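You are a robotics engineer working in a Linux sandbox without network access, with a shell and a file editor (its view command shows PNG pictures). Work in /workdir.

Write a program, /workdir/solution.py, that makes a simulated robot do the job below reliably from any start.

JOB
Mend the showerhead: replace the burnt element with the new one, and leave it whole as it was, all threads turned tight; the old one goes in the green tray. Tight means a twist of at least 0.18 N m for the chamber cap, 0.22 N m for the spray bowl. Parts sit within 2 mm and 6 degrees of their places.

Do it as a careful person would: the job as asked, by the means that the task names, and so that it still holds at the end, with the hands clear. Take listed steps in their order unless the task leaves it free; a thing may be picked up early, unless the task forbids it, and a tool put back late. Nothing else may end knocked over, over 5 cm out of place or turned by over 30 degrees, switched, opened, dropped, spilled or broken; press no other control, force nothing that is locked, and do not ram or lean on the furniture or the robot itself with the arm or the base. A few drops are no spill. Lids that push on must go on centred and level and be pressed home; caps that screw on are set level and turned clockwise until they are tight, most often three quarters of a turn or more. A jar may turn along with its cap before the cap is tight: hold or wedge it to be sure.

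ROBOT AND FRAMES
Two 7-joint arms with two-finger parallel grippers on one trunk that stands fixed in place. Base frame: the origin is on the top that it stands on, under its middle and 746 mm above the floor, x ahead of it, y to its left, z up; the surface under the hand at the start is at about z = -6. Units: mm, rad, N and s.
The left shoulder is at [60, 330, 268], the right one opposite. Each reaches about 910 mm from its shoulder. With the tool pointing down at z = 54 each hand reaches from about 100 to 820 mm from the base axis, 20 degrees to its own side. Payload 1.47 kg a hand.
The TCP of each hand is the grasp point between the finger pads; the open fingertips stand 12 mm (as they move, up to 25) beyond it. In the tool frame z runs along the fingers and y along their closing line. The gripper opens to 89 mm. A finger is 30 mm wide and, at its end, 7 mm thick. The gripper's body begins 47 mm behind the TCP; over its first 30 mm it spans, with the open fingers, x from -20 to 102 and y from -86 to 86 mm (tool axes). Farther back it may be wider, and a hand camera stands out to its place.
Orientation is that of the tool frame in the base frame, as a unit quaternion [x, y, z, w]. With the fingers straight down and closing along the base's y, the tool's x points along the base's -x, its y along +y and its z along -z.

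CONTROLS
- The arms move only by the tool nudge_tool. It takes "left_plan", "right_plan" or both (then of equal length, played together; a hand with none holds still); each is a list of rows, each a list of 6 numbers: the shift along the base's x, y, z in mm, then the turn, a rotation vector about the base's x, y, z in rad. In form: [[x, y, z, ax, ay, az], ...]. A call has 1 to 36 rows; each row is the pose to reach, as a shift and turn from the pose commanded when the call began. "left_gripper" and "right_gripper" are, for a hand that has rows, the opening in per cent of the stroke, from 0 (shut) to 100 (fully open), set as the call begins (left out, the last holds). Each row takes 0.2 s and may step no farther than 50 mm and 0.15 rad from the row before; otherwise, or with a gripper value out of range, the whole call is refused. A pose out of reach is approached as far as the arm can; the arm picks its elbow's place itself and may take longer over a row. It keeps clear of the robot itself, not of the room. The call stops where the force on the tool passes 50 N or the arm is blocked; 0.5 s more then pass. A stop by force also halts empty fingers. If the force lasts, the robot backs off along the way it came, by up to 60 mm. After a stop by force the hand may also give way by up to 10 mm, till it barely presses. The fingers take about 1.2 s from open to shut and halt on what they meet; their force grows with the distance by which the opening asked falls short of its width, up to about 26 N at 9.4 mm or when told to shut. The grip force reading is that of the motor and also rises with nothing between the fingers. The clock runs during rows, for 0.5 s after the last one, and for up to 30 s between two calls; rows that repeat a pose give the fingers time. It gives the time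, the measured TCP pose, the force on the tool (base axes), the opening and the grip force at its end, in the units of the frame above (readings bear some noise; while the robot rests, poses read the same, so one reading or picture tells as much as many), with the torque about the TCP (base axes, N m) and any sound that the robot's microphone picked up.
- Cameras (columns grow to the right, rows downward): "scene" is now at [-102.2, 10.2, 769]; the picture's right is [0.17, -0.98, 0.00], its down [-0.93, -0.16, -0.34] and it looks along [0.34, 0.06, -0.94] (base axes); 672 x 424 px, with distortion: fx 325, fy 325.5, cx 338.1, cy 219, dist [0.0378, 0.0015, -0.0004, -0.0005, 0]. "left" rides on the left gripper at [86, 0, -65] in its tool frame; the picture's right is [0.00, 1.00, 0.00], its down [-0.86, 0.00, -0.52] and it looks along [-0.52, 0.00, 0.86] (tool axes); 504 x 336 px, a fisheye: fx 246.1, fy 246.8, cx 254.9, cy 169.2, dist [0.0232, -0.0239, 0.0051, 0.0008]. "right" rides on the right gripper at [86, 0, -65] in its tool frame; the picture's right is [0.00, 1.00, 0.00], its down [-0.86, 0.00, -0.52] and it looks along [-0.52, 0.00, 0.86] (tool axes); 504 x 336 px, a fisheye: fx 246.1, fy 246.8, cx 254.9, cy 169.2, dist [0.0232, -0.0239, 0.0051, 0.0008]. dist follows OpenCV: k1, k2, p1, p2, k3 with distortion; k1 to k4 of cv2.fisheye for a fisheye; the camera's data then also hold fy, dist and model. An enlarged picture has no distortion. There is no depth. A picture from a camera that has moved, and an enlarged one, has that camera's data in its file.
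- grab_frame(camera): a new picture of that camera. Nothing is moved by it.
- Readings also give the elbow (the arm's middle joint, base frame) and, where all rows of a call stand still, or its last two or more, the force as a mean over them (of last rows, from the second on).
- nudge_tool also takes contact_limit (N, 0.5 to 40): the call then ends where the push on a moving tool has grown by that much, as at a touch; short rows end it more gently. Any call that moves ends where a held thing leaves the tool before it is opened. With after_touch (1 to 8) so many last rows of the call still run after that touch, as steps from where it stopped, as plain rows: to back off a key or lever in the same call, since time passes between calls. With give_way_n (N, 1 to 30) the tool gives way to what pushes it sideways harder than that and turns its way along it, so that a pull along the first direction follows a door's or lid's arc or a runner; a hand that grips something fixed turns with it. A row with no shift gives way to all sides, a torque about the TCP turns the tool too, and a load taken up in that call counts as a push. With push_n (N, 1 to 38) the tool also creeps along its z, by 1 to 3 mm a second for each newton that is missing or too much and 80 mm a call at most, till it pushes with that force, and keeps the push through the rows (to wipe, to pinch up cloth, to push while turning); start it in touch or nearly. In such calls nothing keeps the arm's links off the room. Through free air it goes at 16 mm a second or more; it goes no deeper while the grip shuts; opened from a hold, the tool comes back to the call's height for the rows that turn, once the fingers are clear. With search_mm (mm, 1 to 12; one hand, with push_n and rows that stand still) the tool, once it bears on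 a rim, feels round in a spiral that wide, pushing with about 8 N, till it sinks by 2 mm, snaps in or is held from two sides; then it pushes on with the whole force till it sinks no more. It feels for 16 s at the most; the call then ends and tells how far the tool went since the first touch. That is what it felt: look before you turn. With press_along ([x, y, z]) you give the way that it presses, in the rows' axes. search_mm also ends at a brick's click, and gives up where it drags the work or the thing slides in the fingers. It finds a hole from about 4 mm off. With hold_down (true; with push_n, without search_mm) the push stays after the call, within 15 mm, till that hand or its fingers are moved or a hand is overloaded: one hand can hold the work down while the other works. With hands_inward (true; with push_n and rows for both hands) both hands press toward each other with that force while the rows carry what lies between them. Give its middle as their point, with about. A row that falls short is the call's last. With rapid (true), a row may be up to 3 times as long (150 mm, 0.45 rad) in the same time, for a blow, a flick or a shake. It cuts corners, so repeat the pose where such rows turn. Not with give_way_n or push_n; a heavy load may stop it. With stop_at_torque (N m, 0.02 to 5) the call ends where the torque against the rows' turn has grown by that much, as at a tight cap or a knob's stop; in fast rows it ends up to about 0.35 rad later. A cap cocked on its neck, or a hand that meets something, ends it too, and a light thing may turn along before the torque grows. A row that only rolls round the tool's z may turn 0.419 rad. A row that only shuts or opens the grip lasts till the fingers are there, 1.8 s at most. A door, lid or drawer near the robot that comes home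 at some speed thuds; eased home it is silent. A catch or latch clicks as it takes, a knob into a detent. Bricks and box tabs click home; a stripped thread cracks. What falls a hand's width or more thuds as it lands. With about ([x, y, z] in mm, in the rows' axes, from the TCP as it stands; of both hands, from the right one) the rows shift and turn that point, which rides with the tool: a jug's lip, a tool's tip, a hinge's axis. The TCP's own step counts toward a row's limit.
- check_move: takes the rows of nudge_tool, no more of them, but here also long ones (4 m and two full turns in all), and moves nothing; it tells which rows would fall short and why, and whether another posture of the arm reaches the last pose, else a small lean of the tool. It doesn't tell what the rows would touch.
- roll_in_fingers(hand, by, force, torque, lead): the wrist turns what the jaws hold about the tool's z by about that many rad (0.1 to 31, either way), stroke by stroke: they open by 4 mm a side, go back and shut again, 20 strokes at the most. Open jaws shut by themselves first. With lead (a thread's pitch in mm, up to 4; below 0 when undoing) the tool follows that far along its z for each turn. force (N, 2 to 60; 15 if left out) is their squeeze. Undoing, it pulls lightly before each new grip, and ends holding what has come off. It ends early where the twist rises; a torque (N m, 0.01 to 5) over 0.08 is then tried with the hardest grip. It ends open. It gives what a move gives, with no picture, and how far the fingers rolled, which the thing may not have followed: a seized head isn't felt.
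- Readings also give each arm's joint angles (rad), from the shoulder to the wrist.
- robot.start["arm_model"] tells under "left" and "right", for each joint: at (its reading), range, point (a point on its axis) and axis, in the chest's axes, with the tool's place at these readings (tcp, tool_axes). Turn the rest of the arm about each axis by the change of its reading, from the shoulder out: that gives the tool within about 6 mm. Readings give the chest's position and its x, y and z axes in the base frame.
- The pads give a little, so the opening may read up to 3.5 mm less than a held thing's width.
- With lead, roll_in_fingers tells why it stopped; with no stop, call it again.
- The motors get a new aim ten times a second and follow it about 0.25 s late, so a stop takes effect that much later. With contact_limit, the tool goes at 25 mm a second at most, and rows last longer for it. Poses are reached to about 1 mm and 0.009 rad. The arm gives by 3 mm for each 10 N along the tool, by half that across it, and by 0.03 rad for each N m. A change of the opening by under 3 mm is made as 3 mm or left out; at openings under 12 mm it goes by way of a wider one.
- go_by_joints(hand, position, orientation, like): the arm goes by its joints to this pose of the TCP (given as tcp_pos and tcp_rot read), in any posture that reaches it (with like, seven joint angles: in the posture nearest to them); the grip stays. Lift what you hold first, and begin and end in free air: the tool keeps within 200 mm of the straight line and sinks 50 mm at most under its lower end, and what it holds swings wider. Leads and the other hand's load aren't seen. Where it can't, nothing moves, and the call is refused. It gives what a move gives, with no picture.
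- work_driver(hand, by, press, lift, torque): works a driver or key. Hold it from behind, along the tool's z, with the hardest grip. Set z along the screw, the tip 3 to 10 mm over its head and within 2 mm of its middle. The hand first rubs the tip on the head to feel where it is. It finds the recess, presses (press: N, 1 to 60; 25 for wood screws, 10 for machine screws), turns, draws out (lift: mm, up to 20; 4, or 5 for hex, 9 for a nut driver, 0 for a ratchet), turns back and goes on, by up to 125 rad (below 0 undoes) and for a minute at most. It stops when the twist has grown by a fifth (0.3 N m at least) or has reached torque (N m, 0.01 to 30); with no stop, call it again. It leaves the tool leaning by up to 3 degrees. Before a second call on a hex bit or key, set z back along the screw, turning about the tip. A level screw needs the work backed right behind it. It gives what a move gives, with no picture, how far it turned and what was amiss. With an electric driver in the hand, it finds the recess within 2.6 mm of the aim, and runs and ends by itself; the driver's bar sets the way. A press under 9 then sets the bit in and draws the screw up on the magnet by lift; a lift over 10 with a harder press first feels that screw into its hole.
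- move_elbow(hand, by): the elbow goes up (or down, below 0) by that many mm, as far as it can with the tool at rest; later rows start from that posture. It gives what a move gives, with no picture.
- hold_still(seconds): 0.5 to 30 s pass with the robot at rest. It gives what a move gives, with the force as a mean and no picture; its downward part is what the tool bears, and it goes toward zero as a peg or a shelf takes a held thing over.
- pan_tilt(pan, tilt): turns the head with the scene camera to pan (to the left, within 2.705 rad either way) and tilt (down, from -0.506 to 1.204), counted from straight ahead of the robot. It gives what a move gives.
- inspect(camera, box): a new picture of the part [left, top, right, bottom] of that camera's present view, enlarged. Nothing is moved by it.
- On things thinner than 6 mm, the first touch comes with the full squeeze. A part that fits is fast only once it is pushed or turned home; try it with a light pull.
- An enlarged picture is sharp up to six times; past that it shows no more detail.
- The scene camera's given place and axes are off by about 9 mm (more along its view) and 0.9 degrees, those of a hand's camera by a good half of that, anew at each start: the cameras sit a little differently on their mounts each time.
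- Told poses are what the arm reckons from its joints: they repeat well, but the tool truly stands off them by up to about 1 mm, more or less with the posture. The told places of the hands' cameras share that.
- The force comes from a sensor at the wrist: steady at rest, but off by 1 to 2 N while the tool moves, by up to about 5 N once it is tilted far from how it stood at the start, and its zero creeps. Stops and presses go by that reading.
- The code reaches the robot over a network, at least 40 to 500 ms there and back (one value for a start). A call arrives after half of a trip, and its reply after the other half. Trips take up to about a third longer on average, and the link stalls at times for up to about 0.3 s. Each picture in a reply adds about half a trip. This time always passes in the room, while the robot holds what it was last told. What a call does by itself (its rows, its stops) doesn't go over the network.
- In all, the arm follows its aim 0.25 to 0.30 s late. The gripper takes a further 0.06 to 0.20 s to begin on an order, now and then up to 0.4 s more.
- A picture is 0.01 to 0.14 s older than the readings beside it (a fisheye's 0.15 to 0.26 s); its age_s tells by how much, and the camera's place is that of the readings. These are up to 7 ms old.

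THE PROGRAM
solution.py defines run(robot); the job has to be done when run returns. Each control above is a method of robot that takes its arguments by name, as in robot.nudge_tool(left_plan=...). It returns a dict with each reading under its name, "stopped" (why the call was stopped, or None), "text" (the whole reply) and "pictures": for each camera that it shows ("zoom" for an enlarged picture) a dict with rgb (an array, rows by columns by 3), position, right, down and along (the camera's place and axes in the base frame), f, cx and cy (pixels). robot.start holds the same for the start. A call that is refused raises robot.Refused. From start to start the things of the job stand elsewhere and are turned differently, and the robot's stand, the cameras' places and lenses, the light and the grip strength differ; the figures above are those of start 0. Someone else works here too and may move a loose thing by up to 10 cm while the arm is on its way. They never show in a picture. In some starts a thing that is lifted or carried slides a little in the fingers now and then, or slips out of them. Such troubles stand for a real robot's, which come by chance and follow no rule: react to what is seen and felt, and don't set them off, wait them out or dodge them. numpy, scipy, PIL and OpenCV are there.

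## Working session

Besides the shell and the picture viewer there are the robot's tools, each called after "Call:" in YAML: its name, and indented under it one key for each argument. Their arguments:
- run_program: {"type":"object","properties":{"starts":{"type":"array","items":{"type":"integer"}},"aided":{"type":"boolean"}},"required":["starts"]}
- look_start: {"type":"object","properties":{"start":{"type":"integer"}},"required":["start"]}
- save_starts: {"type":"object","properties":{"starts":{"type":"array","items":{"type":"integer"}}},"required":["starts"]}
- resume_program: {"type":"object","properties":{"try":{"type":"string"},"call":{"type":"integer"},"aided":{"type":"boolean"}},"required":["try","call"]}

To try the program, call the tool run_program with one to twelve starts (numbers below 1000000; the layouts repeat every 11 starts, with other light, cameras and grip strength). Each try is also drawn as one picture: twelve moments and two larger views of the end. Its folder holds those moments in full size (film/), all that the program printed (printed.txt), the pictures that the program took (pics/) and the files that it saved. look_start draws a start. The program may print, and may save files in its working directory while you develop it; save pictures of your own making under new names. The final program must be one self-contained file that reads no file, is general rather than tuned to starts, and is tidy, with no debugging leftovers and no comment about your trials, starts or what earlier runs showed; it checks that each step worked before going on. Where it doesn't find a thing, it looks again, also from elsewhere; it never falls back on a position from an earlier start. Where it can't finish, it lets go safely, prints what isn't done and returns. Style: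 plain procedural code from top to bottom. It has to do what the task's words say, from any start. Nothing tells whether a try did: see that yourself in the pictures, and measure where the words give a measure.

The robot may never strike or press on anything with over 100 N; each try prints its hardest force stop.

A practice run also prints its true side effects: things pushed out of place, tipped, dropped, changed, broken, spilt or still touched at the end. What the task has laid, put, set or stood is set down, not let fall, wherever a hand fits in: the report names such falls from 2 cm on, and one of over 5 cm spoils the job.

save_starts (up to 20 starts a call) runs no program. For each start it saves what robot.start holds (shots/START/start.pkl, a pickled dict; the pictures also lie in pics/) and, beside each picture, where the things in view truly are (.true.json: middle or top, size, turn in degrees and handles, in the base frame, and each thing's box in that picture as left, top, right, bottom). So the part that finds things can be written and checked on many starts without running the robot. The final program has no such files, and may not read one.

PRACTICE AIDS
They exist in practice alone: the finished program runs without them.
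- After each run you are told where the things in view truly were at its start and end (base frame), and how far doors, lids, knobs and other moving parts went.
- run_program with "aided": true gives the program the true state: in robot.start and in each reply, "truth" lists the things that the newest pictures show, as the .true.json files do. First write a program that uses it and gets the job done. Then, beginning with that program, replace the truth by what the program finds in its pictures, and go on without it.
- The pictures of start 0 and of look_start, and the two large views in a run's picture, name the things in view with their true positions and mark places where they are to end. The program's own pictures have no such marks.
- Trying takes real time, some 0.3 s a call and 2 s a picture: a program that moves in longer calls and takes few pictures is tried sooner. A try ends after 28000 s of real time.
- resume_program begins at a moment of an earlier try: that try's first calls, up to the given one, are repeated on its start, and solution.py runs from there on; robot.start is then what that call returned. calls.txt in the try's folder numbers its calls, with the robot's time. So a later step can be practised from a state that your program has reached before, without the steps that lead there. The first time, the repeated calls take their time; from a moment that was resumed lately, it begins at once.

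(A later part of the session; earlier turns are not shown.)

```bash
cd /workdir && cat src/70_looking.py
```

```text
# ---------------------------------------------------------------- looking for things

HEAD_TILT = 1.2
LOOKING_DOWN = 0.35
SYMMETRY = {'body': 1, 'leaflet': 1, 'block': 4}
LEAST_MATCH = {'body': 0.4, 'bowl': 0.35, 'cap': 0.35, 'disc': 0.35, 'old element': 0.5, 'new element': 0.5,
               'tray': 0.5, 'block': 0.7, 'leaflet': 0.6}
HUES = {'cap': (-0.7, 0, 0.7), 'disc': (0.35, 0, -0.35), 'tray': (-1, 1, 0)}
CLOSE_BY = 18.0


def note_cameras(w, pictures):
    """Keep where the cameras sit: that of the scene in the base frame, a hand's in its tool frame."""
    for name, picture in pictures.items():
        camera = w.cameras.setdefault(name, SimpleNamespace(fix=np.eye(4), doubt=12.0))
        camera.mount = np.linalg.inv(w.pose.get(name, np.eye(4))) @ pose_in(picture)
        camera.f, camera.centre = picture['f'], np.array([picture['cx'], picture['cy']])
        camera.size, camera.fisheye = np.array(picture['rgb'].shape[1::-1]), picture.get('model') == 'fisheye'


def raw_pixels(w, name, points):
    """About where points lie in a camera's whole picture."""
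    camera = w.cameras[name]
    p = apply(np.linalg.inv(w.pose.get(name, np.eye(4)) @ camera.mount @ camera.fix), points)
    angle = np.arctan2(np.linalg.norm(p[:, :2], axis=1), p[:, 2])[:, None]
    return camera.centre + camera.f * unit(p[:, :2]) * (angle if camera.fisheye else np.tan(np.minimum(angle, 1.3)))


def zoom(w, name, points):
    """An enlarged view of the points, as far as the camera has them in its field; None if it has none."""
    camera, pixels = w.cameras[name], raw_pixels(w, name, points)
    rim = np.array([50 * camera.fisheye, 0])
    low, high = np.clip([pixels.min(0) - 6, pixels.max(0) + 6], rim, camera.size - rim)
    if (high - low).min() < 12:
        return None
    half = np.maximum((high - low) / 2, min(0.4 * (high - low).max(), camera.size[1] / 2))
    half = np.maximum(half, camera.size[0] / 12)
    middle = np.clip((low + high) / 2, half, camera.size - half)
    box = np.r_[middle - half, middle + half].round().astype(int).tolist()
    picture = command(w, 'inspect', camera=name, box=box)['pictures']['zoom']
    return view_from(picture, camera.fix, robot_solids(w, name))


def turn_head(w, point):
    camera = w.cameras['scene']
    if np.abs(raw_pixels(w, 'scene', [point]) / camera.size - 0.5).max() > 0.3:
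        x, y, _ = point - camera.mount[:3, 3]
        pan = float(np.clip(np.arctan2(y, x), -2.7, 2.7))
        note_cameras(w, {'scene': command(w, 'pan_tilt', pan=pan, tilt=HEAD_TILT)['pictures']['scene']})


def hover(w, hand, point, distance, pitch=LOOKING_DOWN, roll=0.0):
    """Bring a hand's camera to where it sees a point, as nearly as may be in the way asked. True if it is there."""
    make_way(w, [OTHER[hand]])
    mount = w.cameras[hand].mount
    gaze, poses, costs = apply(mount, (0, -0.2 * distance, distance)), [], []
    for turn, *aside in product(np.arange(0, 6.2, 0.39), (0, -0.25, 0.25), (0, -0.25, 0.25), (0, 0.4)):
        axes = rot_z(turn) @ DOWN @ rot_y(pitch)
        poses.append(frame(point - axes @ gaze + distance * np.array(aside), axes))
        costs.append(20 * np.linalg.norm(aside))
    stations = np.array([station_of(hand, T) for T in poses])
    gaps = arm_gaps(w, hand, usual_postures(hand, stations), w.opening[hand])
    eyes = np.array([(T @ mount)[:3, 3] for T in poses])
    usable = (gaps > 10) & ~hidden_by(solids_of(w.things) + TRUNK + ARM_FEET, point, eyes)
    costs = costs + 10 * np.abs(stations[:, 3] - roll) - np.minimum(gaps, 35)
    return any(travel(w, hand, station) for station in stations[usable][np.argsort(costs[usable])][:12:4])


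def rest_height(w, name):
    return w.table + (PARTS[name].seat if name in w.mounted else 0)


def all_but(w, name):
    """The solids that may hide a thing."""
    loads = {load.name: w.pose[hand] @ load.in_tool for hand, load in w.load.items()}
    return solids_of({**w.things, **loads}, but=[name] + (w.mounted + ['body']) * (name == 'bowl'))


def has_hue(view, name, T):
    """Whether the picture has the thing's colour where it would be."""
    shape = surface_points(name)
    points = apply(T, 0.6 * shape + 0.4 * shape[:32].mean(0))
    colours = sample(view.image, project(view, points)[None])[0][in_sight(view, points)]
    return name not in HUES or (colours @ HUES[name] > 0.12).sum() > 0.4 * len(colours)


def best_fit(view, name, poses, play, reach, solids=(), pivot=None):
    """Fit a thing from each of the poses. Gives the best result if that is convincing, else None."""
    model = model_of({name: np.eye(4)})
    poses = [fit(view, model, T, play, reach, solids, pivot) for T in poses]
    if name == 'bowl':
        model.edges = np.vstack([model.edges] + NOZZLES)
        poses = [fit(view, model, T, play, 3.0, solids, pivot) for T in poses]
    scores = [match(view, model, T, solids) * has_hue(view, name, T) for T in poses]
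    log(None, 'best fit', name, np.sort(scores)[::-1])  # dbg
    return poses[np.argmax(scores)] if poses and max(scores) > LEAST_MATCH[name] else None


def spot(w, camera, name, near, radius, tilt=0.0):
    """Look for a thing within a radius of a place. Gives its pose, or None."""
    model, shape = model_of({name: np.eye(4)}), surface_points(name)
    size, middle = np.abs(shape[:, 1]).max(), np.r_[near[:2], rest_height(w, name)]
    field = radius + min(1.4 * size, np.linalg.norm(shape[:, :2], axis=1).max())
    view = zoom(w, camera, middle + np.vstack([ring(field, z, 16)[:, :3] for z in (0, shape[:, 2].max())]))
    if view is None:
        return None
    pitch = np.clip(radius / 25, max(1.2, size / 50), min(size / 7, 12))
    steps = np.arange(-radius, radius + pitch, pitch)
    lever = np.linalg.norm(np.cross(np.cross((0, 0, 1), model.edges[:, :3]), model.edges[:, 3:6]), axis=1).max()
    period = 2 * np.pi / SYMMETRY.get(name, 2)
    yaws = np.linspace(0, period, 1 + int(period * lever / pitch / 1.5), endpoint=False)
    play = np.array([10, 10, w.cameras[camera].doubt + 100 * tilt, tilt, tilt, 0.3])
    if name == 'body':
        yaws, play[5] = [yaw_of(w.things[name])], 0.003
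    poses = search(view, model, middle + np.array(list(product(steps, steps, [0]))), pitch, yaws)
    reach, others = max(2.5, pitch * view.f / np.linalg.norm(middle - view.pose[:3, 3])), all_but(w, name)
    if radius <= CLOSE_BY + w.cameras[camera].doubt:
        return best_fit(view, name, poses[:4], play, reach, others)
    poses = [fit(view, model, T, play, reach, others) for T in poses[:12]]
    scores = np.array([match(view, model, T, others) * has_hue(view, name, T) for T in poses])
    log(w, 'spot', camera, name, near, radius, np.sort(scores)[::-1][:4])  # dbg
    for _ in range(3):
        if not poses or scores.max() < 0.7 * LEAST_MATCH[name]:
            break
        lead = poses[scores.argmax()]
        T = spot(w, camera, name, lead[:2, 3], CLOSE_BY, tilt)
        if T is not None:
            return T
        scores *= [apart(lead, other) > CLOSE_BY for other in poses]
    return None


def tiles_round(near, width, radius):
    steps = width * np.arange(-(radius // width), radius // width + 1)
    offsets = sorted(product(steps, steps), key=np.linalg.norm)
    return [near + offset for offset in np.array(offsets) if np.linalg.norm(offset) <= radius]


def free_hands(w, point):
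    """The hands that may go and look at a point, the handier one first."""
    hands = [hand for hand in HANDS if hand != w.holder]
    return sorted(hands, key=lambda hand: abs(np.linalg.norm(point[:2] - SHOULDER[hand][:2]) - 420))


def sightings(w, name, near, radius, hand_near):
    """Poses at which a thing seems to be: seen by a hand that is near, from the head, then from above."""
    if hand_near:
        yield spot(w, hand_near, name, near, 120)
    tiles = tiles_round(near, 400, radius)
    for some in (tiles[:1], tiles[1:]):
        make_way(w, HANDS)
        for tile in some:
            turn_head(w, np.r_[tile, w.table + 60])
            yield spot(w, 'scene', name, tile, 210)
        for tile in some:
            for hand in free_hands(w, tile):
                if hover(w, hand, np.r_[tile, w.table + 140], 330):
                    yield spot(w, hand, name, tile, 210)


def move_showerhead(w, motion):
    for name in w.mounted + ['body']:
        if name in w.things:
            T = motion @ w.things[name]
            w.things[name] = upright(*T[:2, 3], rest_height(w, name), yaw_of(T))


def note_pose(w, name, T):
    """Keep where a thing was seen. A part that is screwed on also tells where the body is."""
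    before = w.things.get(name, T)
    turn = wrap(yaw_of(T) - yaw_of(before), 2 * np.pi / SYMMETRY.get(name, 2))
    if name in PARTS and PARTS[name].round:
        turn = 0
    if name == 'body':
        move_showerhead(w, T @ np.linalg.inv(before))
    elif name in w.mounted and name in TIGHT_TWIST:
        move_showerhead(w, frame(T[:3, 3] - before[:3, 3]))
    w.things[name] = upright(*T[:2, 3], rest_height(w, name), yaw_of(before) + turn)
    w.lost.pop(name, None)
    log_seen(w, name, before, T)  # dbg


def look_closely(w, hand, name):
    """Measure a thing where it is thought to be. False if it isn't there."""
    if name in w.mounted and 'element' in name:
        name = 'body'
    T = spot(w, hand, name, w.things[name][:2, 3], CLOSE_BY)
    if T is not None:
        note_pose(w, name, T)
    return T is not None


def seek(w, name, near, radius, hand_near=None):
    """Look for a thing round a place, and make sure of it from close by if a hand gets there. True if found."""
    for T in sightings(w, name, near, radius, hand_near):
        if T is None:
            continue
        top = np.r_[T[:2, 3], apply(T, surface_points(name))[:, 2].max() + 3]
        looks = (spot(w, hand, name, top, 30) for hand in free_hands(w, top) for roll in (0, 1.5)
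                 if hover(w, hand, top, 240, roll=roll))
        for T in looks:
            if T is not None:
                break
        if T is not None:
            note_pose(w, name, T)
            return True
    return False


def find(w, name, hand_near=None):
    """Look for a thing that isn't where it was."""
    near = w.lost[name] if name in w.lost else w.things[name][:2, 3]
    require(seek(w, name, near, 600, hand_near), f'the {name} is nowhere to be seen')


def measure_load(w, hand):
    """See how the load sits in the fingers."""
    load, tool = w.load[hand], w.pose[hand]
    T = tool @ load.in_tool
    shape = apply(T, surface_points(load.name))
    view = zoom(w, hand, np.vstack([shape, shape - (0, 0, 14)]))
    slides = [x * tool[:3, 0] - (0, 0, drop) for x, drop in product(range(-5, 6), range(-3, 14))]
    poses = search(view, model_of({load.name: np.eye(4)}), T[:3, 3] + np.array(slides), 1, [yaw_of(T)])
    play = np.array([3, 0.3, 4, 0.005, 0.04, 0.01])
    seen = best_fit(view, load.name, [T] + poses, play, 4.0, pivot=tool @ frame((0, 0, 18)))
    log_held(w, hand, seen)  # dbg
    if seen is not None:
        load.in_tool = np.linalg.inv(tool) @ seen


def fit_camera(w, hand):
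    """Find how a hand's camera truly sits, and the table's height, from views of the bowl. True if they agree."""
    camera, views = w.cameras[hand], []
    for way in ((270, 0.2, 0), (190, 0, -2.3), (190, 0.4, -0.9), (190, -0.3, 0.5), (190, 0, 1.9)):
        if hover(w, hand, apply(w.things['bowl'], (0, 0, 92)), *way):
            T = spot(w, hand, 'bowl', w.things['bowl'][:2, 3], 30, tilt=0.03)
            if T is not None:
                told = w.pose[hand] @ camera.mount
                views.append((told, np.linalg.inv(told @ camera.fix) @ T))
                note_pose(w, 'bowl', T)

    def misses(x):
        bowls = [told @ from_step(x[:6]) @ seen for told, seen in views]
        rows = [np.r_[T[:3, 3] - x[6:9], T[:2, 2], wrap(yaw_of(T) - x[9], np.pi)] for T in bowls]
        return np.r_[np.ravel(rows / np.repeat([0.4, 0.004], 3)), x[:6] / np.repeat([5, 0.008], 3),
                     (x[8] - rest_height(w, 'bowl')) / w.cameras[OTHER[hand]].doubt ** 2]

    if len(views) < 4:
        return False
    result = least_squares(misses, np.r_[np.zeros(6), w.things['bowl'][:3, 3], yaw_of(w.things['bowl'])])
    log(w, 'calibrated', hand, len(views), result.x * np.r_[1, 1, 1, 57, 57, 57, 1, 1, 1, 57], np.abs(result.fun).max())  # dbg
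    if np.abs(result.fun).max() > 7:
        return False
    camera.fix, camera.doubt = from_step(result.x[:6]), 0.7
    w.table += result.x[8] - rest_height(w, 'bowl')
    w.things = {name: raised(T, result.x[8] - w.things['bowl'][2, 3]) for name, T in w.things.items()}
    note_pose(w, 'bowl', upright(*result.x[6:]))
    return True


def calibrate(w, hand):
    """Calibrate a hand's camera, if that isn't done yet. True if it is."""
    for _ in range(3):
        if w.cameras[hand].doubt < 1 or fit_camera(w, hand):
            return True
        find(w, 'bowl')
    return False


def find_pipe(w, hand):
    """The pose of the body under the bowl, or None if its pipe isn't seen."""
    model = SimpleNamespace(edges=EDGES['body'][-1], solids=[])
    for roll in (0, 1.6, -1.6):
        if hover(w, hand, apply(w.things['bowl'], (0, 0, 95)), 250, roll=roll) and look_closely(w, hand, 'bowl'):
            place = np.r_[w.things['bowl'][:2, 3], w.table]
            bowl = [moved(frame(place), drum(58, 0, 120))]
            view = zoom(w, hand, place + ring(140, 25, 16)[:, :3])
            poses = search(view, model, place[None], 4, np.radians(range(0, 360, 2)))
            poses = [fit(view, model, T, np.array([0, 0, 0, 0, 0, 0.1]), 4, bowl) for T in poses]
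            scores = [match(view, model, T, bowl) for T in poses]
            log(w, 'pipe', np.sort(scores)[::-1])  # dbg
            if max(scores) > LEAST_MATCH['body']:
                return poses[np.argmax(scores)]
    return None


def locate_showerhead(w):
    """Find the closed showerhead and measure its pose from close by."""
    for _ in range(3):
        find(w, 'bowl')
        for hand in free_hands(w, w.things['bowl'][:3, 3]):
            body = find_pipe(w, hand) if calibrate(w, hand) else None
            rest(w, hand)
            if body is not None:
                w.things['body'] = body
                w.things.update({name: seat_of(w, name) for name in w.mounted if name != 'bowl'})
                log_seen(w, 'body', body, body)  # dbg
                return
    raise RuntimeError('the showerhead can not be made out')


def seat_of(w, name):
    return w.things['body'] @ upright(0, 0, PARTS[name].seat, w.seat_yaw.get(name, np.pi / 2))


def look_for_leaflet(w, places, radius):
    for place in places:
        turn_head(w, np.r_[place, w.table + 130])
        T = spot(w, 'scene', 'leaflet', place, radius)
        if T is not None:
            note_pose(w, 'leaflet', T)
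            return


def correct_scene_camera(w):
    """Shift the scene camera so that it sees the bowl where the hand's camera does."""
    bowl, camera = w.things['bowl'][:3, 3], w.cameras['scene']
    turn_head(w, bowl)
    T = spot(w, 'scene', 'bowl', bowl, 40)
    if T is not None:
        camera.fix, camera.doubt = frame((bowl - T[:3, 3]) @ camera.mount[:3, :3]), 4.0
        if 'leaflet' in w.things:
            look_for_leaflet(w, [w.things['leaflet'][:2, 3]], 40)


def survey(w):
    """Clear the view, and find everything that stands on the table."""
    for hand in HANDS:
        move_straight(w, hand, raised(w.pose[hand], max(0, 400 - w.pose[hand][2, 3])), 40, opening=40)
    w.unknown = [moved(upright(550, 0, 0), brick(600, 1400, 0, 270))]
    for hand in sorted(HANDS, key=lambda hand: -w.pose[hand][1, 3] * SHOULDER[hand][1]):
        rest(w, hand)
    w.unknown = []
    look_for_leaflet(w, [(400, 0), (-400, 0), (0, 600), (0, -600)], 450)
    w.lost['bowl'] = np.array([200, 50])
    locate_showerhead(w)
    correct_scene_camera(w)
    for name in ('tray', 'new element'):
        w.lost[name] = w.things['bowl'][:2, 3] - 130 * w.things['body'][:2, 0]
        find(w, name)
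    seek(w, 'block', w.things['tray'][:2, 3], 400)
    make_way(w, HANDS)


def tray_is_filled(w, hand):
    """Look whether something as big as an element lies on the tray's green floor."""
    hover(w, hand, apply(w.things['tray'], (0, 0, 40)), 220)
    if not look_closely(w, hand, 'tray'):
        return False
    points = apply(w.things['tray'], list(product(range(-52, 53, 2), range(-38, 39, 2), [22])))
    view = zoom(w, hand, points)
    green = sample(view.image, project(view, points)[None])[0][in_sight(view, points)] @ HUES['tray']
    log(w, 'in tray', np.median(green), [4 * (green < k * np.median(green)).sum() for k in (0, 0.15, 0.3)])  # dbg
    return 4 * (green < 0.15 * np.median(green)).sum() > 400
```

```bash
cd /workdir && cat src/80_handling.py src/83_threads.py src/86_holding.py src/90_job.py
```

```text
# ---------------------------------------------------------------- picking and placing

def lower_until_touch(w, hand, T, beyond, force=2.5):
    """Go down on the vertical through a pose, slowly near it, till the tool's load touches something."""
    if w.pose[hand][2, 3] > T[2, 3] + 7 and not move_straight(w, hand, raised(T, 5), 4, contact_limit=force):
        return True
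    settle(w, hand, raised(T, w.pose[hand][2, 3] - T[2, 3]))
    return not move_straight(w, hand, raised(T, -beyond), 0.7, contact_limit=force)


def shut_on(w, hand, width):
    set_fingers(w, hand, 0)
    return -3.5 < w.opening[hand] - width < 2


def load_pose(w, hand):
    return w.pose[hand] @ w.load[hand].in_tool


def still_holds(w, hand):
    """Whether the load is yet between the fingers. One that isn't is given up as lost."""
    if hand in w.load and w.opening[hand] < 8:
        print(f'The {w.load[hand].name} slipped out of the {hand} hand.')
        w.lost[w.load[hand].name] = load_pose(w, hand)[:2, 3]
        del w.load[hand]
    return hand in w.load


def go_down_and_grip(w, hand, station, width):
    """From above a station, go down to it and grip. If that fails the hand goes up again, open."""
    T = pose_at(hand, station)
    settle(w, hand, raised(T, LOOK_HEIGHT - 15))
    if move_straight(w, hand, raised(T, 8), 5, contact_limit=4):
        settle(w, hand, raised(T, 8))
        if move_straight(w, hand, T, 3, contact_limit=4):
            settle(w, hand, T)
            w.unloaded[hand] = weigh(w, hand)
            if shut_on(w, hand, width):
                return True
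            set_fingers(w, hand, max(width, w.opening[hand]) + FINGER_PLAY)
    log(w, 'GRIP FAILED', hand, w.opening[hand], w.force[hand])  # dbg
    move_straight(w, hand, raised(T, LOOK_HEIGHT))
    return False


def grip(w, hand, name, way):
    """Look at a part from just above and, if it is where expected, grip it in the way given. True if so."""
    set_fingers(w, hand, way.width + FINGER_PLAY)
    if way.gap < 0 or not travel(w, hand, above(way.station, LOOK_HEIGHT)):
        w.barred.append(way.station)
        return False
    expected = w.things[name]
    if not look_closely(w, hand, name):
        find(w, name, hand)
        return False
    step = step_between(expected, w.things[name])
    if np.linalg.norm(step[:3]) > 5 or np.linalg.norm(step[3:]) > 0.15:
        return False
    station = station_of(hand, w.things[name] @ np.linalg.inv(expected) @ pose_at(hand, way.station))
    return go_down_and_grip(w, hand, station, way.width)


def pick(w, hand, name, way):
    """Grip a part and make it the hand's load. True if the hand has it."""
    if not grip(w, hand, name, way):
        return False
    in_tool = np.linalg.inv(w.pose[hand]) @ w.things.pop(name)
    w.load[hand] = SimpleNamespace(name=name, in_tool=in_tool)
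    return True


def lift(w, hand):
    """Lift the load clear. True if it came along."""
    name = w.load[hand].name
    clear = raised(w.pose[hand], PARTS[name].clear if name in w.mounted else 25)
    lifted = any(move_straight(w, hand, clear, 5, contact_limit=limit) for limit in (6, 15))
    require(lifted, f'the {name} is caught on something')
    w.mounted = [part for part in w.mounted if part != name]
    return still_holds(w, hand)


def let_go(w, hand):
    T = load_pose(w, hand)
    w.things[w.load.pop(hand).name] = upright(*T[:3, 3], yaw_of(T))
    set_fingers(w, hand, w.opening[hand] + FINGER_PLAY)
    move_straight(w, hand, raised(w.pose[hand], LOOK_HEIGHT), 12)


def carry_over(w, hand, place, ways, height, to_body=False):
    """Bring the load above a place on the table or the body. Gives the tool pose that puts it there, or None."""
    load, but = w.load[hand], (w.mounted + ['body']) * to_body
    for _ in range(5):
        stations = stations_round(hand, place, np.linalg.inv(load.in_tool), ways)
        station, gap = roomiest(w, hand, stations, w.opening[hand] + FINGER_PLAY, but)
        arrived = gap > 3 and travel(w, hand, above(station, height))
        if not still_holds(w, hand) or gap <= 3:
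            return None
        if not arrived:
            w.barred.append(station)
            continue
        place, body = pose_at(hand, station) @ load.in_tool, w.things['body']
        measure_load(w, hand)
        if to_body and load.name != 'bowl' and look_closely(w, hand, 'body'):
            place = w.things['body'] @ np.linalg.inv(body) @ place
        place = upright(*place[:3, 3], yaw_of(place))
        goal = place @ np.linalg.inv(load.in_tool)
        if is_at(w, hand, raised(goal, height), 6, 0.06):
            settle(w, hand, raised(goal, height))
            return goal
    return None


def lay_aside(w, hand):
    """Stand the load on a free spot of the table. True if it is seen to stand there."""
    name, tried = w.load[hand].name, []
    for place in free_spots(w, w.site.worker, name):
        if len(tried) > 8 or any(apart(place, other) < 60 for other in tried):
            continue
        tried.append(place)
        T = carry_over(w, hand, place, ANY_WAY, 70)
        touched = T is not None and lower_until_touch(w, hand, T, 8)
        if not still_holds(w, hand):
            return False
        log(w, 'set down', touched, load_pose(w, hand)[2, 3] - w.table, w.force[hand])  # dbg
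        if touched and load_pose(w, hand)[2, 3] < w.table + 5:
            let_go(w, hand)
            return look_closely(w, hand, name)
        if T is not None:
            move_straight(w, hand, raised(T, 70))
    raise RuntimeError(f'there is no place to set down the {name}')


def put_in_tray(w, hand):
    """Lay the load in the tray. True if it is seen to lie there."""
    for stations in tray_stations(w, hand, w.load[hand].in_tool):
        station, gap = roomiest(w, hand, stations, w.opening[hand] + FINGER_PLAY, ['tray'])
        if gap > 14:
            break
    require(gap > 0, f'the {hand} hand has no room at the tray')
    arrived = travel(w, hand, above(station, LOOK_HEIGHT))
    if not still_holds(w, hand):
        return False
    if not arrived or not look_closely(w, hand, 'tray'):
        w.barred.append(station)
        find(w, 'tray', hand)
        return False
    T = pose_at(hand, station)
    off_middle = apply(np.linalg.inv(w.things['tray']) @ T @ w.load[hand].in_tool, (0, 0, 28))
    touched = (np.abs(off_middle[:2]) < (45, 28)).all() and lower_until_touch(w, hand, T, 12)
    log(w, 'tray', station, gap, off_middle, touched, w.pose[hand][2, 3] - T[2, 3])  # dbg
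    if not still_holds(w, hand) or not touched or w.pose[hand][2, 3] > T[2, 3] + 12:
        move_straight(w, hand, raised(T, LOOK_HEIGHT))
        return False
    let_go(w, hand)
    w.lost['old element'] = w.things.pop('old element')[:2, 3]
    return tray_is_filled(w, hand)
# ---------------------------------------------------------------- threads and seats

ROLLING_OPENING = 72.0
THREAD_TURN = 9.3


def turn_tool(w, hand, angle, rise=0.0, stride=0.13, **options):
    return nudge(w, hand, np.outer(eased(abs(angle) / stride), [0, 0, rise, 0, 0, angle]), **options)


def roll_of(w, hand):
    return station_of(hand, w.pose[hand])[3]


def regrip(w, hand, angle):
    """Open, roll round the threaded load, and grip it again, squarely and on the body's axis."""
    load, T = w.load[hand], load_pose(w, hand)
    part, axis = PARTS[load.name], w.things['body'][:2, 3]
    station = np.r_[axis, T[2, 3] + part.grip, roll_of(w, hand) + angle, 0]
    push = w.force[hand][2] - w.unloaded[hand]
    nudge(w, hand, [[0, 0, 0.3 * max(push, 0), 0, 0, 0]])
    set_fingers(w, hand, ROLLING_OPENING)
    require(not turn_tool(w, hand, angle, stride=0.3), f'the hand met something as it rolled round the {load.name}')
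    settle(w, hand, pose_at(hand, station))
    w.unloaded[hand] = weigh(w, hand)
    require(shut_on(w, hand, part.width), f'the {load.name} is no longer between the fingers')
    load.in_tool = np.linalg.inv(pose_at(hand, station)) @ upright(*axis, T[2, 3], yaw_of(T))


def comes_off(w, hand):
    """Pull lightly at the threaded load. True if nothing but its weight holds it."""
    T = w.pose[hand]
    rose = move_straight(w, hand, raised(T, 4), 0.7, contact_limit=3)
    log(w, 'pull', rose, w.unloaded[hand] - w.force[hand][2], w.pose[hand][2, 3] - T[2, 3])  # dbg
    if rose and w.unloaded[hand] - weigh(w, hand) < PARTS[w.load[hand].name].weight + 1.2:
        return True
    move_straight(w, hand, T)
    return False


def turning_grip(w, hand, name):
    """The grip on a threaded part that leaves the longest stroke for undoing it."""
    low = w.site.hold.rolls[0]
    stations = stations_round(hand, w.things[name], grips_for(name)[0][0], 64 if PARTS[name].round else 2)
    costs = (stations[:, 3] - low) % (2 * np.pi) + 10 * is_barred(w, stations)
    return SimpleNamespace(station=stations[costs.argmin()], width=PARTS[name].width, gap=1)


def unscrew(w, hand):
    """Turn the load off its neck."""
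    name, turned = w.load[hand].name, 0
    while turned < 10 * np.pi:
        angle = np.clip(w.site.hold.rolls[1] - roll_of(w, hand), 0.05, np.pi)
        stopped = turn_tool(w, hand, angle, THREAD_PITCH * angle / (2 * np.pi), stop_at_torque=1.5)
        log(w, 'undo', angle, stopped, w.force[hand], w.twist[hand], w.pose[hand][:3, 3])  # dbg
        require(not stopped, f'the {name} does not turn')
        turned += angle
        if turned > 1.4 * np.pi and comes_off(w, hand):
            return
        regrip(w, hand, -np.pi)
    raise RuntimeError(f'the {name} does not come off')


def screw_tight(w, hand):
    """Turn the load, which rests on its neck, clockwise. True once it takes the twist asked for."""
    name, turned, slowly_until = w.load[hand].name, 0, 0
    held_at = np.linalg.inv(w.load[hand].in_tool)[:3, 3]
    if np.linalg.norm(held_at - (0, 0, PARTS[name].grip)) > 2.5 or abs(w.pose[hand][2, 0]) > 0.04:
        regrip(w, hand, 0)
    while turned < 10 * np.pi:
        roll = roll_of(w, hand)
        room = roll - w.site.hold.rolls[0]
        if room < 0.1:
            regrip(w, hand, np.pi)
            continue
        if turned < slowly_until:
            turn_tool(w, hand, -0.05, stride=0.025)
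            if w.twist[hand] >= TIGHT_TWIST[name]:
                log(w, 'tight', turned, w.twist[hand], w.force[hand])  # dbg
                return True
        elif turn_tool(w, hand, -min(np.pi, room), stride=0.1, push_n=4, stop_at_torque=0.08):
            slowly_until = turned + roll - roll_of(w, hand) + 0.7
        turned += max(roll - roll_of(w, hand), 0.02)
        log(w, 'do up', turned, w.force[hand], w.twist[hand], w.pose[hand][:3, 3])  # dbg
    return False


def off_seat(w, hand):
    """How far the load stands above its seat."""
    return load_pose(w, hand)[2, 3] - seat_of(w, w.load[hand].name)[2, 3]


def is_seated(w, hand, name):
    """Look whether a part that was just let go sits in its place."""
    if name != 'bowl':
        look_closely(w, hand, 'body')
    seat = seat_of(w, name)
    T = spot(w, hand, name, seat[:2, 3], CLOSE_BY, tilt=0.02)
    log(w, 'SEAT', name, None if T is None else (T[:3, 3] - seat[:3, 3], np.degrees(tilt_of(T)).round(1)))  # dbg
    return T is not None and np.linalg.norm(T[:3, 3] - seat[:3, 3]) < 30 and tilt_of(T) < 0.7


def mount(w, hand):
    """Put the load in its place on the body. True if it is there; if it jams, the hand takes it up again."""
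    name = w.load[hand].name
    place = np.linalg.inv(w.things['body']) @ seat_of(w, name)
    T = carry_over(w, hand, 'body', place, 2 if 'element' in name else ANY_WAY, PARTS[name].clear)
    if T is None:
        return False
    lower_until_touch(w, hand, raised(T, 9), 12)
    if not still_holds(w, hand):
        return False
    log(w, 'touch', name, off_seat(w, hand), w.force[hand])  # dbg
    w.mounted.append(name)
    if off_seat(w, hand) > (11 if name in TIGHT_TWIST else 3):
        nudge(w, hand, np.zeros((5, 6)), push_n=8, search_mm=4)
        log(w, 'searched', name, off_seat(w, hand), w.force[hand])  # dbg
    if name in TIGHT_TWIST:
        tight = screw_tight(w, hand)
        home = tight and off_seat(w, hand) < 3
        if not home:
            unscrew(w, hand)
    else:
        nudge(w, hand, np.zeros((5, 6)), push_n=8)
        home = off_seat(w, hand) < 3
    log(w, 'seated', name, off_seat(w, hand), w.force[hand])  # dbg
    if not home:
        lift(w, hand)
        return False
    let_go(w, hand)
    return is_seated(w, hand, name)
# ---------------------------------------------------------------- the showerhead as a whole

def shift_showerhead(w, goal):
    """Slide the closed showerhead by its rib to another pose, or as near to it as the arms can."""
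    for _ in range(5):
        step = step_between(w.things['body'], goal)
        ways = {hand: plan_shift(w, hand, goal, 4) for hand in HANDS}
        hand = max(HANDS, key=lambda hand: ways[hand].merit - w.cameras[hand].doubt)
        if len(ways[hand].stations) < 2 or (np.linalg.norm(step[:2]) < 8 and abs(step[5]) < 0.06):
            return
        if calibrate(w, hand) and grip(w, hand, 'bowl', plan_shift(w, hand, goal, 4)):
            start = w.pose[hand]
            way = [pose_at(hand, above(station, 0.5)) for station in plan_shift(w, hand, goal, 4).stations]
            while way and not (is_at(w, hand, way[0])
                               and within_reach(w, hand, way[::3] + [way[-1], raised(way[-1], LOOK_HEIGHT)])):
                way.pop()
            play(w, hand, way, contact_limit=8)
            log(w, 'shifted', len(way), w.force[hand], w.twist[hand])  # dbg
            move_showerhead(w, w.pose[hand] @ np.linalg.inv(start))
            set_fingers(w, hand, PARTS['bowl'].width + FINGER_PLAY)
            move_straight(w, hand, raised(w.pose[hand], LOOK_HEIGHT), 12)
            look_closely(w, hand, 'bowl')
        rest(w, hand)


def release_pipe(w):
    hand, w.holder = w.holder, None
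    if hand:
        set_fingers(w, hand, HOLD_OPENING)
        move_straight(w, hand, w.pose[hand] @ frame((0, 0, -50)), 10)
        rest(w, hand)


def hold_pipe(w):
    """Grip the pipe with the hand that doesn't work. True if it holds."""
    hand, hold = OTHER[w.site.worker], w.site.hold
    T = hold_pose(w.things['body'], *hold.lean)
    rest(w, w.site.worker)
    set_fingers(w, hand, HOLD_OPENING)
    before = nearest_posture(hand, T @ frame((0, 0, -50)), hold.posture)
    if before is None or not take_posture(w, hand, before):
        rest(w, hand)
        return False
    w.holder = hand
    if move_straight(w, hand, T, 5, contact_limit=6):
        settle(w, hand, T)
        if shut_on(w, hand, 22):
            log(w, 'hold', w.opening[hand], w.force[hand], w.posture[hand], hold.posture)  # dbg
            return True
    release_pipe(w)
    return False


def take_hold(w):
    """Stand the showerhead where both arms have room, and hold it there."""
    for attempt in range(6):
        w.site = plan_site(w, 10 if attempt else 4)
        require(w.site is not None, 'there is no room to hold and turn the showerhead')
        log(w, 'site', w.site.worker, step_between(w.things['body'], w.site.body), w.site.hold.gap)  # dbg
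        if w.site.away:
            shift_showerhead(w, w.site.body)
        elif calibrate(w, w.site.worker) and hold_pipe(w):
            return
        else:
            locate_showerhead(w)
    raise RuntimeError('the showerhead can not be held by its pipe')
# ---------------------------------------------------------------- the job

def fetch(w, hand, name):
    """Take a part into the hand from wherever it is. True if the hand has it."""
    screwed_on = name in w.mounted and name in TIGHT_TWIST
    if not pick(w, hand, name, turning_grip(w, hand, name) if screwed_on else plan_grip(w, hand, name)):
        return False
    if screwed_on:
        unscrew(w, hand)
    return lift(w, hand)


def move_part(w, name, deliver):
    hand = w.site.worker
    for _ in range(12):
        if name in w.lost:
            find(w, name, hand)
        if (hand in w.load or fetch(w, hand, name)) and deliver(w, hand):
            return
    raise RuntimeError(f'the {name} could not be brought to its place')


def mend(w):
    survey(w)
    home = w.things['body']
    w.seat_yaw['bowl'] = yaw_of(w.things['bowl']) - yaw_of(home) + THREAD_TURN
    take_hold(w)
    for name in ('bowl', 'disc', 'cap'):
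        move_part(w, name, lay_aside)
    move_part(w, 'old element', put_in_tray)
    for name in ('new element', 'cap', 'disc', 'bowl'):
        move_part(w, name, mount)
    rest(w, w.site.worker)
    release_pipe(w)
    shift_showerhead(w, home)


def run(robot):
    w = SimpleNamespace(robot=robot, pose={}, posture={}, opening={}, force={}, twist={}, unloaded={}, cameras={},
                        things={}, mounted=['old element', 'cap', 'disc', 'bowl'], lost={}, load={}, unknown=[],
                        table=-5.0, holder=None, barred=[], seat_yaw={},
                        on_table=[(x, y) for x in (-40, 115) for y in (-390, 390)])
    take_readings(w, robot.start)
    note_cameras(w, robot.start['pictures'])
    w.aim = dict(w.pose)
    try:
        mend(w)
    except (RuntimeError, robot.Refused) as trouble:
        print('Stopped:', trouble)
    report(w)  # dbg
```

```bash
cd /workdir && cat dev/dbg.py dev/build.py dev/lg.sh dev/ed.py dev/vlib.py dev/only_survey.py; ls runs | tail -20
```

```text
import pickle, time, sys
np.set_printoptions(precision=2, suppress=True, linewidth=250)
DBG = SimpleNamespace(log=open('log.txt', 'w'), clock=0, calls=0, truth={}, shots=[])
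def log(w, *a):
    print(f'{DBG.calls:3d} {DBG.clock:6.1f}', *[round(float(x), 2) if isinstance(x, (float, np.floating)) else x for x in a], file=DBG.log, flush=True)
NAMES = {'showerhead body': 'body', 'spray bowl': 'bowl', 'chamber cap': 'cap', 'baffle disc': 'disc', 'burnt element': 'old element', 'new element': 'new element', 'tray': 'tray', 'small wooden block': 'block', 'showerhead leaflet': 'leaflet'}
def true_pose(t):
    n = NAMES[t['name']]; c = np.array(t['centre'], float); y = np.radians(t['yaw']); z = t['foot_top_z'][0]
    if n == 'body':
        d = y+np.pi; return upright(c[0]-38.5*np.cos(d), c[1]-38.5*np.sin(d), z, wrap(d))
    return upright(c[0], c[1], z, wrap(y+(np.pi/2 if n in ('bowl', 'old element', 'new element', 'leaflet') else 0)))
def note_truth(r):
    DBG.now = {NAMES[t['name']]: t for t in r.get('truth', []) if t['name'] in NAMES}
    for t in r.get('truth', []):
        if t['name'] == 'green tray' and 'top' in t: DBG.now['tray'] = dict(name='tray', centre=t['top'], yaw=t['yaw'], tilt=0, foot_top_z=[t['top'][2]-4, t['top'][2]+24])
    DBG.truth.update(DBG.now)
_command = command
def command(w, control, **arguments):
    if not DBG.calls: note_truth(w.robot.start)
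    DBG.calls += 1
    r = _command(w, control, **arguments)
    DBG.clock = r.get('clock', DBG.clock)
    if r.get('pictures'):
        note_truth(r)
    if control == 'inspect':
        c = dict(r['pictures']['zoom']); c['rgb'] = cv2.imencode('.png', c['rgb'])[1]
        fr = sys._getframe(2); tag = fr.f_code.co_name+' '+str(fr.f_locals.get('name', ''))
        DBG.shots.append(dict(tag=tag, by=sys._getframe(3).f_code.co_name, near=fr.f_locals.get('near'), radius=fr.f_locals.get('radius'), table=w.table, camera=arguments['camera'], pic=c, fix=w.cameras[arguments['camera']].fix, doubt=w.cameras[arguments['camera']].doubt, pose=dict(w.pose), posture=dict(w.posture), opening=dict(w.opening), truth=dict(DBG.truth), call=DBG.calls, mounted=list(w.mounted), things=dict(w.things), load={h: vars(l).copy() for h, l in w.load.items()}))
    ex = [l for l in r['text'].split('\n') if not l.startswith(('left_', 'right_', 'clock', 'chest', 'head', 'stops so far')) and 'joints allow' not in l]
    if ex and control not in ('inspect', 'grab_frame'): log(w, '     >', control, ' | '.join(ex).replace("the force on the tool changed by as much as was asked; the commanded pose now lies on the row's line, as far along as the tool got", 'touch')[:300])
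    return r
def report(w):
    command(w, 'grab_frame', camera='scene')
    for n, t in DBG.truth.items(): log(w, n, t['centre'], t['yaw'], t['tilt'], t['foot_top_z'])
    pickle.dump(DBG.shots, open('shots.pkl', 'wb'))
    T = DBG.truth
    if 'body' in T:
        b = true_pose(T['body'])
        print('END', *[f"{n[:4]}{(np.array(T[n]['centre'])-b[:3,3]).round().astype(int)}t{T[n]['tilt']}" for n in ('new element', 'bowl') if n in T], 'old t', T.get('old element', {}).get('tilt'), 'cpu', round(time.process_time()))
def log_seen(w, name, before, T):
    e = ''
    if name in DBG.truth:
        d = step_between(true_pose(DBG.truth[name]), T); e = ('err', d[:3], round(float(np.degrees(wrap(yaw_of(T)-yaw_of(true_pose(DBG.truth[name])), 2*np.pi/SYMMETRY.get(name, 2)))), 1), 'tilt', DBG.truth[name]['tilt'])
    log(w, 'SEEN', name, step_between(before, T)[:3], *e)
    if apart(before, T) > 30: print('MOVED', name, step_between(before, T)[:2].round(), DBG.clock)
def log_held(w, hand, seen):
    l = w.load[hand]; e = ''
    if l.name in DBG.now:
        t = DBG.now[l.name]; H = max(s.at[2, 3]+s.half[2] for s in SOLIDS[l.name])
        d = (np.array(t['centre'])-apply(w.pose[hand] @ l.in_tool, (0, 0, H/2))) @ w.pose[hand][:3, :3]; e = ('true', d, t['tilt'])
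        if np.linalg.norm(d) > 3.5 or t['tilt'] > 2: print('SLID', l.name, d, t['tilt'], DBG.clock)
        if seen is not None: e = ((apply(seen, (0, 0, H/2))-apply(w.pose[hand] @ l.in_tool, (0, 0, H/2))) @ w.pose[hand][:3, :3], np.degrees(tilt_of(seen)))+e
    log(w, 'HELD', l.name, *e)
import sys,glob
src=''.join(open(f).read().rstrip('\n')+'\n\n\n' for f in sorted(glob.glob('/workdir/src/*.py')))
src+=''.join(open(f).read().rstrip('\n')+'\n\n\n' for f in sys.argv[1:])
open('/workdir/solution.py','w').write(src.rstrip('\n')+'\n')
compile(src,'solution.py','exec'); print(len(src.split('\n')),'lines')
#!/bin/bash
# usage: lg.sh start pattern
d=$(ls -d /workdir/runs/*_start$1 | tail -1); grep -E "$2" $d/log.txt | cut -c1-${3:-150}
import re
def swap(path, old, new):
    s=open('/workdir/src/'+path).read(); assert s.count(old)==1,(s.count(old),old); open('/workdir/src/'+path,'w').write(s.replace(old,new))
def func(path, name, new):
    s=open('/workdir/src/'+path).read(); m=re.search(r'^def '+name+r'\(.*?(?=^\n\n\S|\Z)',s,re.S|re.M); assert m,name
    new=new.strip('\n'); rest=s[m.end():]
    open('/workdir/src/'+path,'w').write(s[:m.start()]+(new+'\n'+rest if new else rest.lstrip('\n')))
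import pickle,glob,time,sys
for f in sorted(glob.glob('/workdir/src/*.py')): exec(open(f).read())
np.set_printoptions(precision=2, suppress=True, linewidth=200)
exec(open('/workdir/dev/dbg.py').read().split('def note_truth')[0].replace("open('log.txt', 'w')","sys.stdout"))
def load_shots(d):
    S=pickle.load(open(d+'/shots.pkl','rb'))
    for s in S: s['dir']=d
    return S
def view_of_shot(s,fix=None):
    p=dict(s['pic']); p['rgb']=cv2.imdecode(p['rgb'],1)
    w=SimpleNamespace(pose=s['pose'],posture=s['posture'],opening=s['opening'])
    v=view_from(p,s.get('fix',np.eye(4)) if fix is None else fix,robot_solids(w,s['camera'])); v.rgb=p['rgb']; return v
def draw(v,model,T,solids=(),size=400,crop=True,text='',im=None,col=(0,255,0)):
    pts,n=outline(v,model,T); seen=in_sight(v,pts,solids); px=project(v,pts)
    if crop:
        c=(px.min(0)+px.max(0))/2; h=(px.max(0)-px.min(0)).max()*0.62
    else: h=max(v.rgb.shape)/2; c=np.array([h,h])
    k=size/2/h; M=np.array([[k,0,size/2-k*c[0]],[0,k,size/2-k*c[1]]])
    if im is None:
        im=cv2.warpAffine(v.rgb[...,::-1].copy(),M,(size,size),flags=cv2.INTER_CUBIC); im=(255*(im/max(np.percentile(im,99.5),1)).clip(0,1)**0.8).astype(np.uint8)
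    q=px*k+M[:,2]
    for p,m,s in zip(q,n,seen):
        t=np.array([-m[1],m[0]])*2
        cv2.line(im,tuple(((p-t)*16).astype(int).tolist()),tuple(((p+t)*16).astype(int).tolist()),col if s else (0,0,255),1,cv2.LINE_AA,4)
    cv2.putText(im,text,(3,14),0,0.45,(0,255,255),1); return im
def sheet(ims,cols,out='/tmp/v.png'):
    ims=list(ims)
    while len(ims)%cols: ims.append(0*ims[0])
    cv2.imwrite(out,np.vstack([np.hstack(ims[i:i+cols]) for i in range(0,len(ims),cols)]))
def offline_fix(S,hand):
    V=[]
    for s in S:
        if s['tag']=='spot bowl' and s['camera']==hand and s['doubt']>1 and s['radius']<=30:
            v=view_of_shot(s,np.eye(4)); T=true_pose(s['truth']['bowl']); m=model_of({'bowl':np.eye(4)})
            pl=T[:3,3]+np.array(list(product(np.arange(-20,21,1.2),np.arange(-20,21,1.2),[0])))
            F=best_fit(v,'bowl',search(v,m,pl,1.2,[yaw_of(T)])[:3],np.array([10,10,12,.03,.03,.1]),4)
            if F is not None: V.append((v.pose,np.linalg.inv(v.pose)@F))
    if len(V)<4: return None
    tb=true_table(S)
    def mis(x):
        rows=[np.r_[b[:3,3]-x[6:9],b[:2,2],wrap(yaw_of(b)-x[9],np.pi)] for b in [t@from_step(x[:6])@s for t,s in V[-5:]]]
        return np.r_[np.ravel(rows/np.repeat([.4,.004],3)),x[:6]/np.repeat([5,.008],3),(x[8]-tb-44.7)/.2]
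    return from_step(least_squares(mis,np.r_[np.zeros(6),T[:3,3],yaw_of(T)]).x[:6])
def true_table(S):
    t=S[3]['truth']; return (t['body']['foot_top_z'][0]+t['bowl']['centre'][2]-89.4+t['bowl']['foot_top_z'][1]-133.8)/3
def world_of(s):
    return SimpleNamespace(pose=s['pose'],posture=s['posture'],opening=s['opening'],things=dict(s['things']),mounted=s['mounted'],table=s['table'],load={h:SimpleNamespace(**l) for h,l in s['load'].items()},cameras={s['camera']:SimpleNamespace(doubt=s['doubt'])})
def mend(w):
    survey(w)
    for n in ('leaflet','bowl','body','tray','new element','block'):
        if n not in w.things: print(n,'MISSING',end='; ')
        elif n in DBG.truth:
            d=step_between(true_pose(DBG.truth[n]),w.things[n]); print(n[:4],d[:3].round(1),round(np.degrees(wrap(d[5],2*np.pi/SYMMETRY.get(n,2))),1),end='; ')
022_start1
022_start10
022_start2
022_start3
022_start4
022_start5
022_start6
022_start7
022_start8
022_start9
023_start0
023_start4
024_start11
024_start13
024_start15
024_start19
025_start11
025_start13
025_start15
025_start19
```

```bash
cd /workdir && dev/lg.sh 13 'spot|best fit|SEEN|calib|pipe' 130 | head -50; echo; dev/lg.sh 15 'spot|best fit|SEEN|calib|pipe' 130 | sed -n 18,50p; ls runs/025_start13 runs/025_start13/pics | head -40
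```

```text
 10   16.4 spot scene leaflet (400, 0) 450 [0.73 0.73 0.55 0.54]
 11   16.4 best fit leaflet [0.78 0.55 0.44 0.38]
 11   16.4 SEEN leaflet [0. 0. 0.] err [  5.03 -12.83  -3.58] 0.5 tilt 0
 12   16.4 spot scene bowl [200  50] 210 [0.85 0.83 0.63 0.37]
 13   16.4 best fit bowl [0.49 0.49 0.18 0.07]
 19   34.8 best fit bowl [0.23 0.21 0.12 0.09]
 21   39.5 best fit bowl [0.12 0.1  0.06 0.04]
 30   58.3 best fit bowl [0.56 0.17 0.13 0.12]
 30   58.3 SEEN bowl [0. 0. 0.] err [ 0.31  5.12 -3.67] 0.1 tilt 0
 36   73.3 best fit bowl [0.49 0.26 0.1  0.09]
 36   73.3 SEEN bowl [ 6.48 -0.24  9.66] err [6.8  4.87 4.66] -0.2 tilt 0
 39   81.5 best fit bowl [0.27 0.15 0.11 0.08]
 41   87.1 best fit bowl [0.1  0.1  0.08 0.07]
 43   92.2 best fit bowl [0.65 0.09 0.08 0.08]
 43   92.2 SEEN bowl [-6.17  4.28  7.92] err [0.63 9.16 2.92] -0.3 tilt 0
 45   97.2 best fit bowl [0.18 0.13 0.11 0.1 ]
 49  104.5 spot scene bowl [129.63 103.16] 210 [0.85 0.82 0.6  0.45]
 50  104.5 best fit bowl [0.48 0.48 0.25 0.07]
 56  120.4 best fit bowl [0.22 0.2  0.15 0.09]
 58  125.0 best fit bowl [0.17 0.1  0.06 0.04]
 67  144.6 best fit bowl [0.55 0.17 0.13 0.08]
 67  144.6 SEEN bowl [-0.73 -4.14  1.23] err [-0.09  5.02 -3.77] 0.1 tilt 0
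 73  160.3 best fit bowl [0.63 0.19 0.12 0.1 ]
 73  160.3 SEEN bowl [ 5.44 -0.2  10.89] err [5.35 4.82 5.89] -0.0 tilt 0
 76  168.6 best fit bowl [0.47 0.17 0.1  0.08]
 76  168.6 SEEN bowl [ -5.22 -10.56  10.45] err [ 0.13 -5.74  5.45] -1.1 tilt 0
 78  174.2 best fit bowl [0.08 0.08 0.08 0.03]
 80  179.3 best fit bowl [0.4  0.16 0.1  0.1 ]
 80  179.3 SEEN bowl [ 5.02 16.04  5.86] err [ 5.15 10.3   0.86] -0.1 tilt 0
 82  184.3 best fit bowl [0.63 0.15 0.1  0.1 ]
 82  184.3 SEEN bowl [-11.99  -4.75  10.34] err [-6.84  5.55  5.34] -0.4 tilt 0
 82  184.3 calibrated right 4 [ -4.1    5.6    6.82   0.52   0.41  -1.86 129.2   94.85  46.31 168.5 ] 7.93
 86  192.4 spot scene bowl [122.16  99.55] 210 [0.85 0.83 0.61 0.46]
 87  192.4 best fit bowl [0.49 0.48 0.18 0.06]
 93  208.5 best fit bowl [0.24 0.2  0.14 0.09]
 95  213.2 best fit bowl [0.11 0.09 0.05 0.03]
104  233.5 best fit bowl [0.55 0.12 0.08 0.08]
104  233.5 SEEN bowl [ 6.89 -0.56  1.  ] err [ 0.05  4.99 -4.  ] 0.1 tilt 0
110  247.7 best fit bowl [0.58 0.42 0.15 0.11]
110  247.7 SEEN bowl [ 1.97 -0.97 12.21] err [2.02 4.02 7.21] 0.2 tilt 0
113  256.2 best fit bowl [0.64 0.11 0.09 0.07]
113  256.2 SEEN bowl [ -2.33 -11.02  10.39] err [-0.31 -7.    5.39] -0.2 tilt 0
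115  261.8 best fit bowl [0.09 0.09 0.09 0.04]
117  266.3 best fit bowl [0.65 0.09 0.08 0.07]
117  266.3 SEEN bowl [ 4.15 14.7   7.6 ] err [3.85 7.71 2.6 ] -0.4 tilt 0
119  272.2 best fit bowl [0.63 0.16 0.1  0.08]
119  272.2 SEEN bowl [-10.24  -2.25  10.39] err [-6.4   5.46  5.39] -0.3 tilt 0
119  272.2 calibrated right 4 [ -7.65   4.04   9.     0.51   0.73  -0.02 127.93  94.48  44.38 167.33] 4.42
119  272.2 SEEN bowl [ 5.33 -4.98  0.  ] err [-1.07  0.48 -0.62] 0.2 tilt 0
121  278.1 best fit bowl [0.69 0.11 0.06 0.06]

 26   52.2 calibrated right 5 [ -6.62  -8.77   3.42   0.13  -0.12   0.13 193.89 248.86  34.72 132.41] 1.75
 26   52.2 SEEN bowl [-5.97 -6.63  0.  ] err [-0.11 -0.14 -2.28] 0.1 tilt 0
 29   59.6 best fit bowl [0.65 0.65 0.19 0.14]
 29   59.6 SEEN bowl [-0.19 -0.18 -0.55] err [-0.31 -0.32 -2.83] 0.1 tilt 0
 30   59.6 pipe [ 0.81  0.3   0.28  0.25  0.16 -0.01]
 35   68.8 SEEN body [0. 0. 0.] err [-1.15 -0.06 -2.28] -0.3 tilt 0
 36   68.8 spot scene bowl [193.69 248.68  34.72] 40 [0.89 0.73 0.56 0.52]
 37   68.8 best fit bowl [0.47 0.47 0.16 0.04]
 38   68.8 spot scene leaflet [486.31 228.49] 40 [0.81 0.48 0.38 0.35]
 39   68.8 best fit leaflet [0.82 0.51 0.21 0.17]
 39   68.8 SEEN leaflet [-4.89 -3.8   0.39] err [-2.59 -1.3  -1.89] -0.6 tilt 0
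 40   68.8 spot scene tray [ 98.11 160.56] 210 [0. 0. 0. 0.]
 43   81.3 spot right tray [ 98.11 160.56] 210 [0. 0. 0. 0.]
 48   93.5 spot left tray [ 98.11 160.56] 210 [0. 0. 0. 0.]
runs/025_start13:
calls.txt
film
film.png
log.txt
pics
printed.txt
solution.py

runs/025_start13/pics:
000_left.json
000_left.png
000_right.json
000_right.png
000_scene.json
000_scene.png
012_zoom.json
012_zoom.png
013_zoom.json
013_zoom.png
015_zoom.json
015_zoom.png
016_zoom.json
016_zoom.png
024_zoom.json
024_zoom.png
027_zoom.json
027_zoom.png
038_zoom.json
038_zoom.png
046_zoom.json
046_zoom.png
050_zoom.json
050_zoom.png
053_zoom.json
053_zoom.png
056_zoom.json
056_zoom.png
058_zoom.json
058_zoom.png
```

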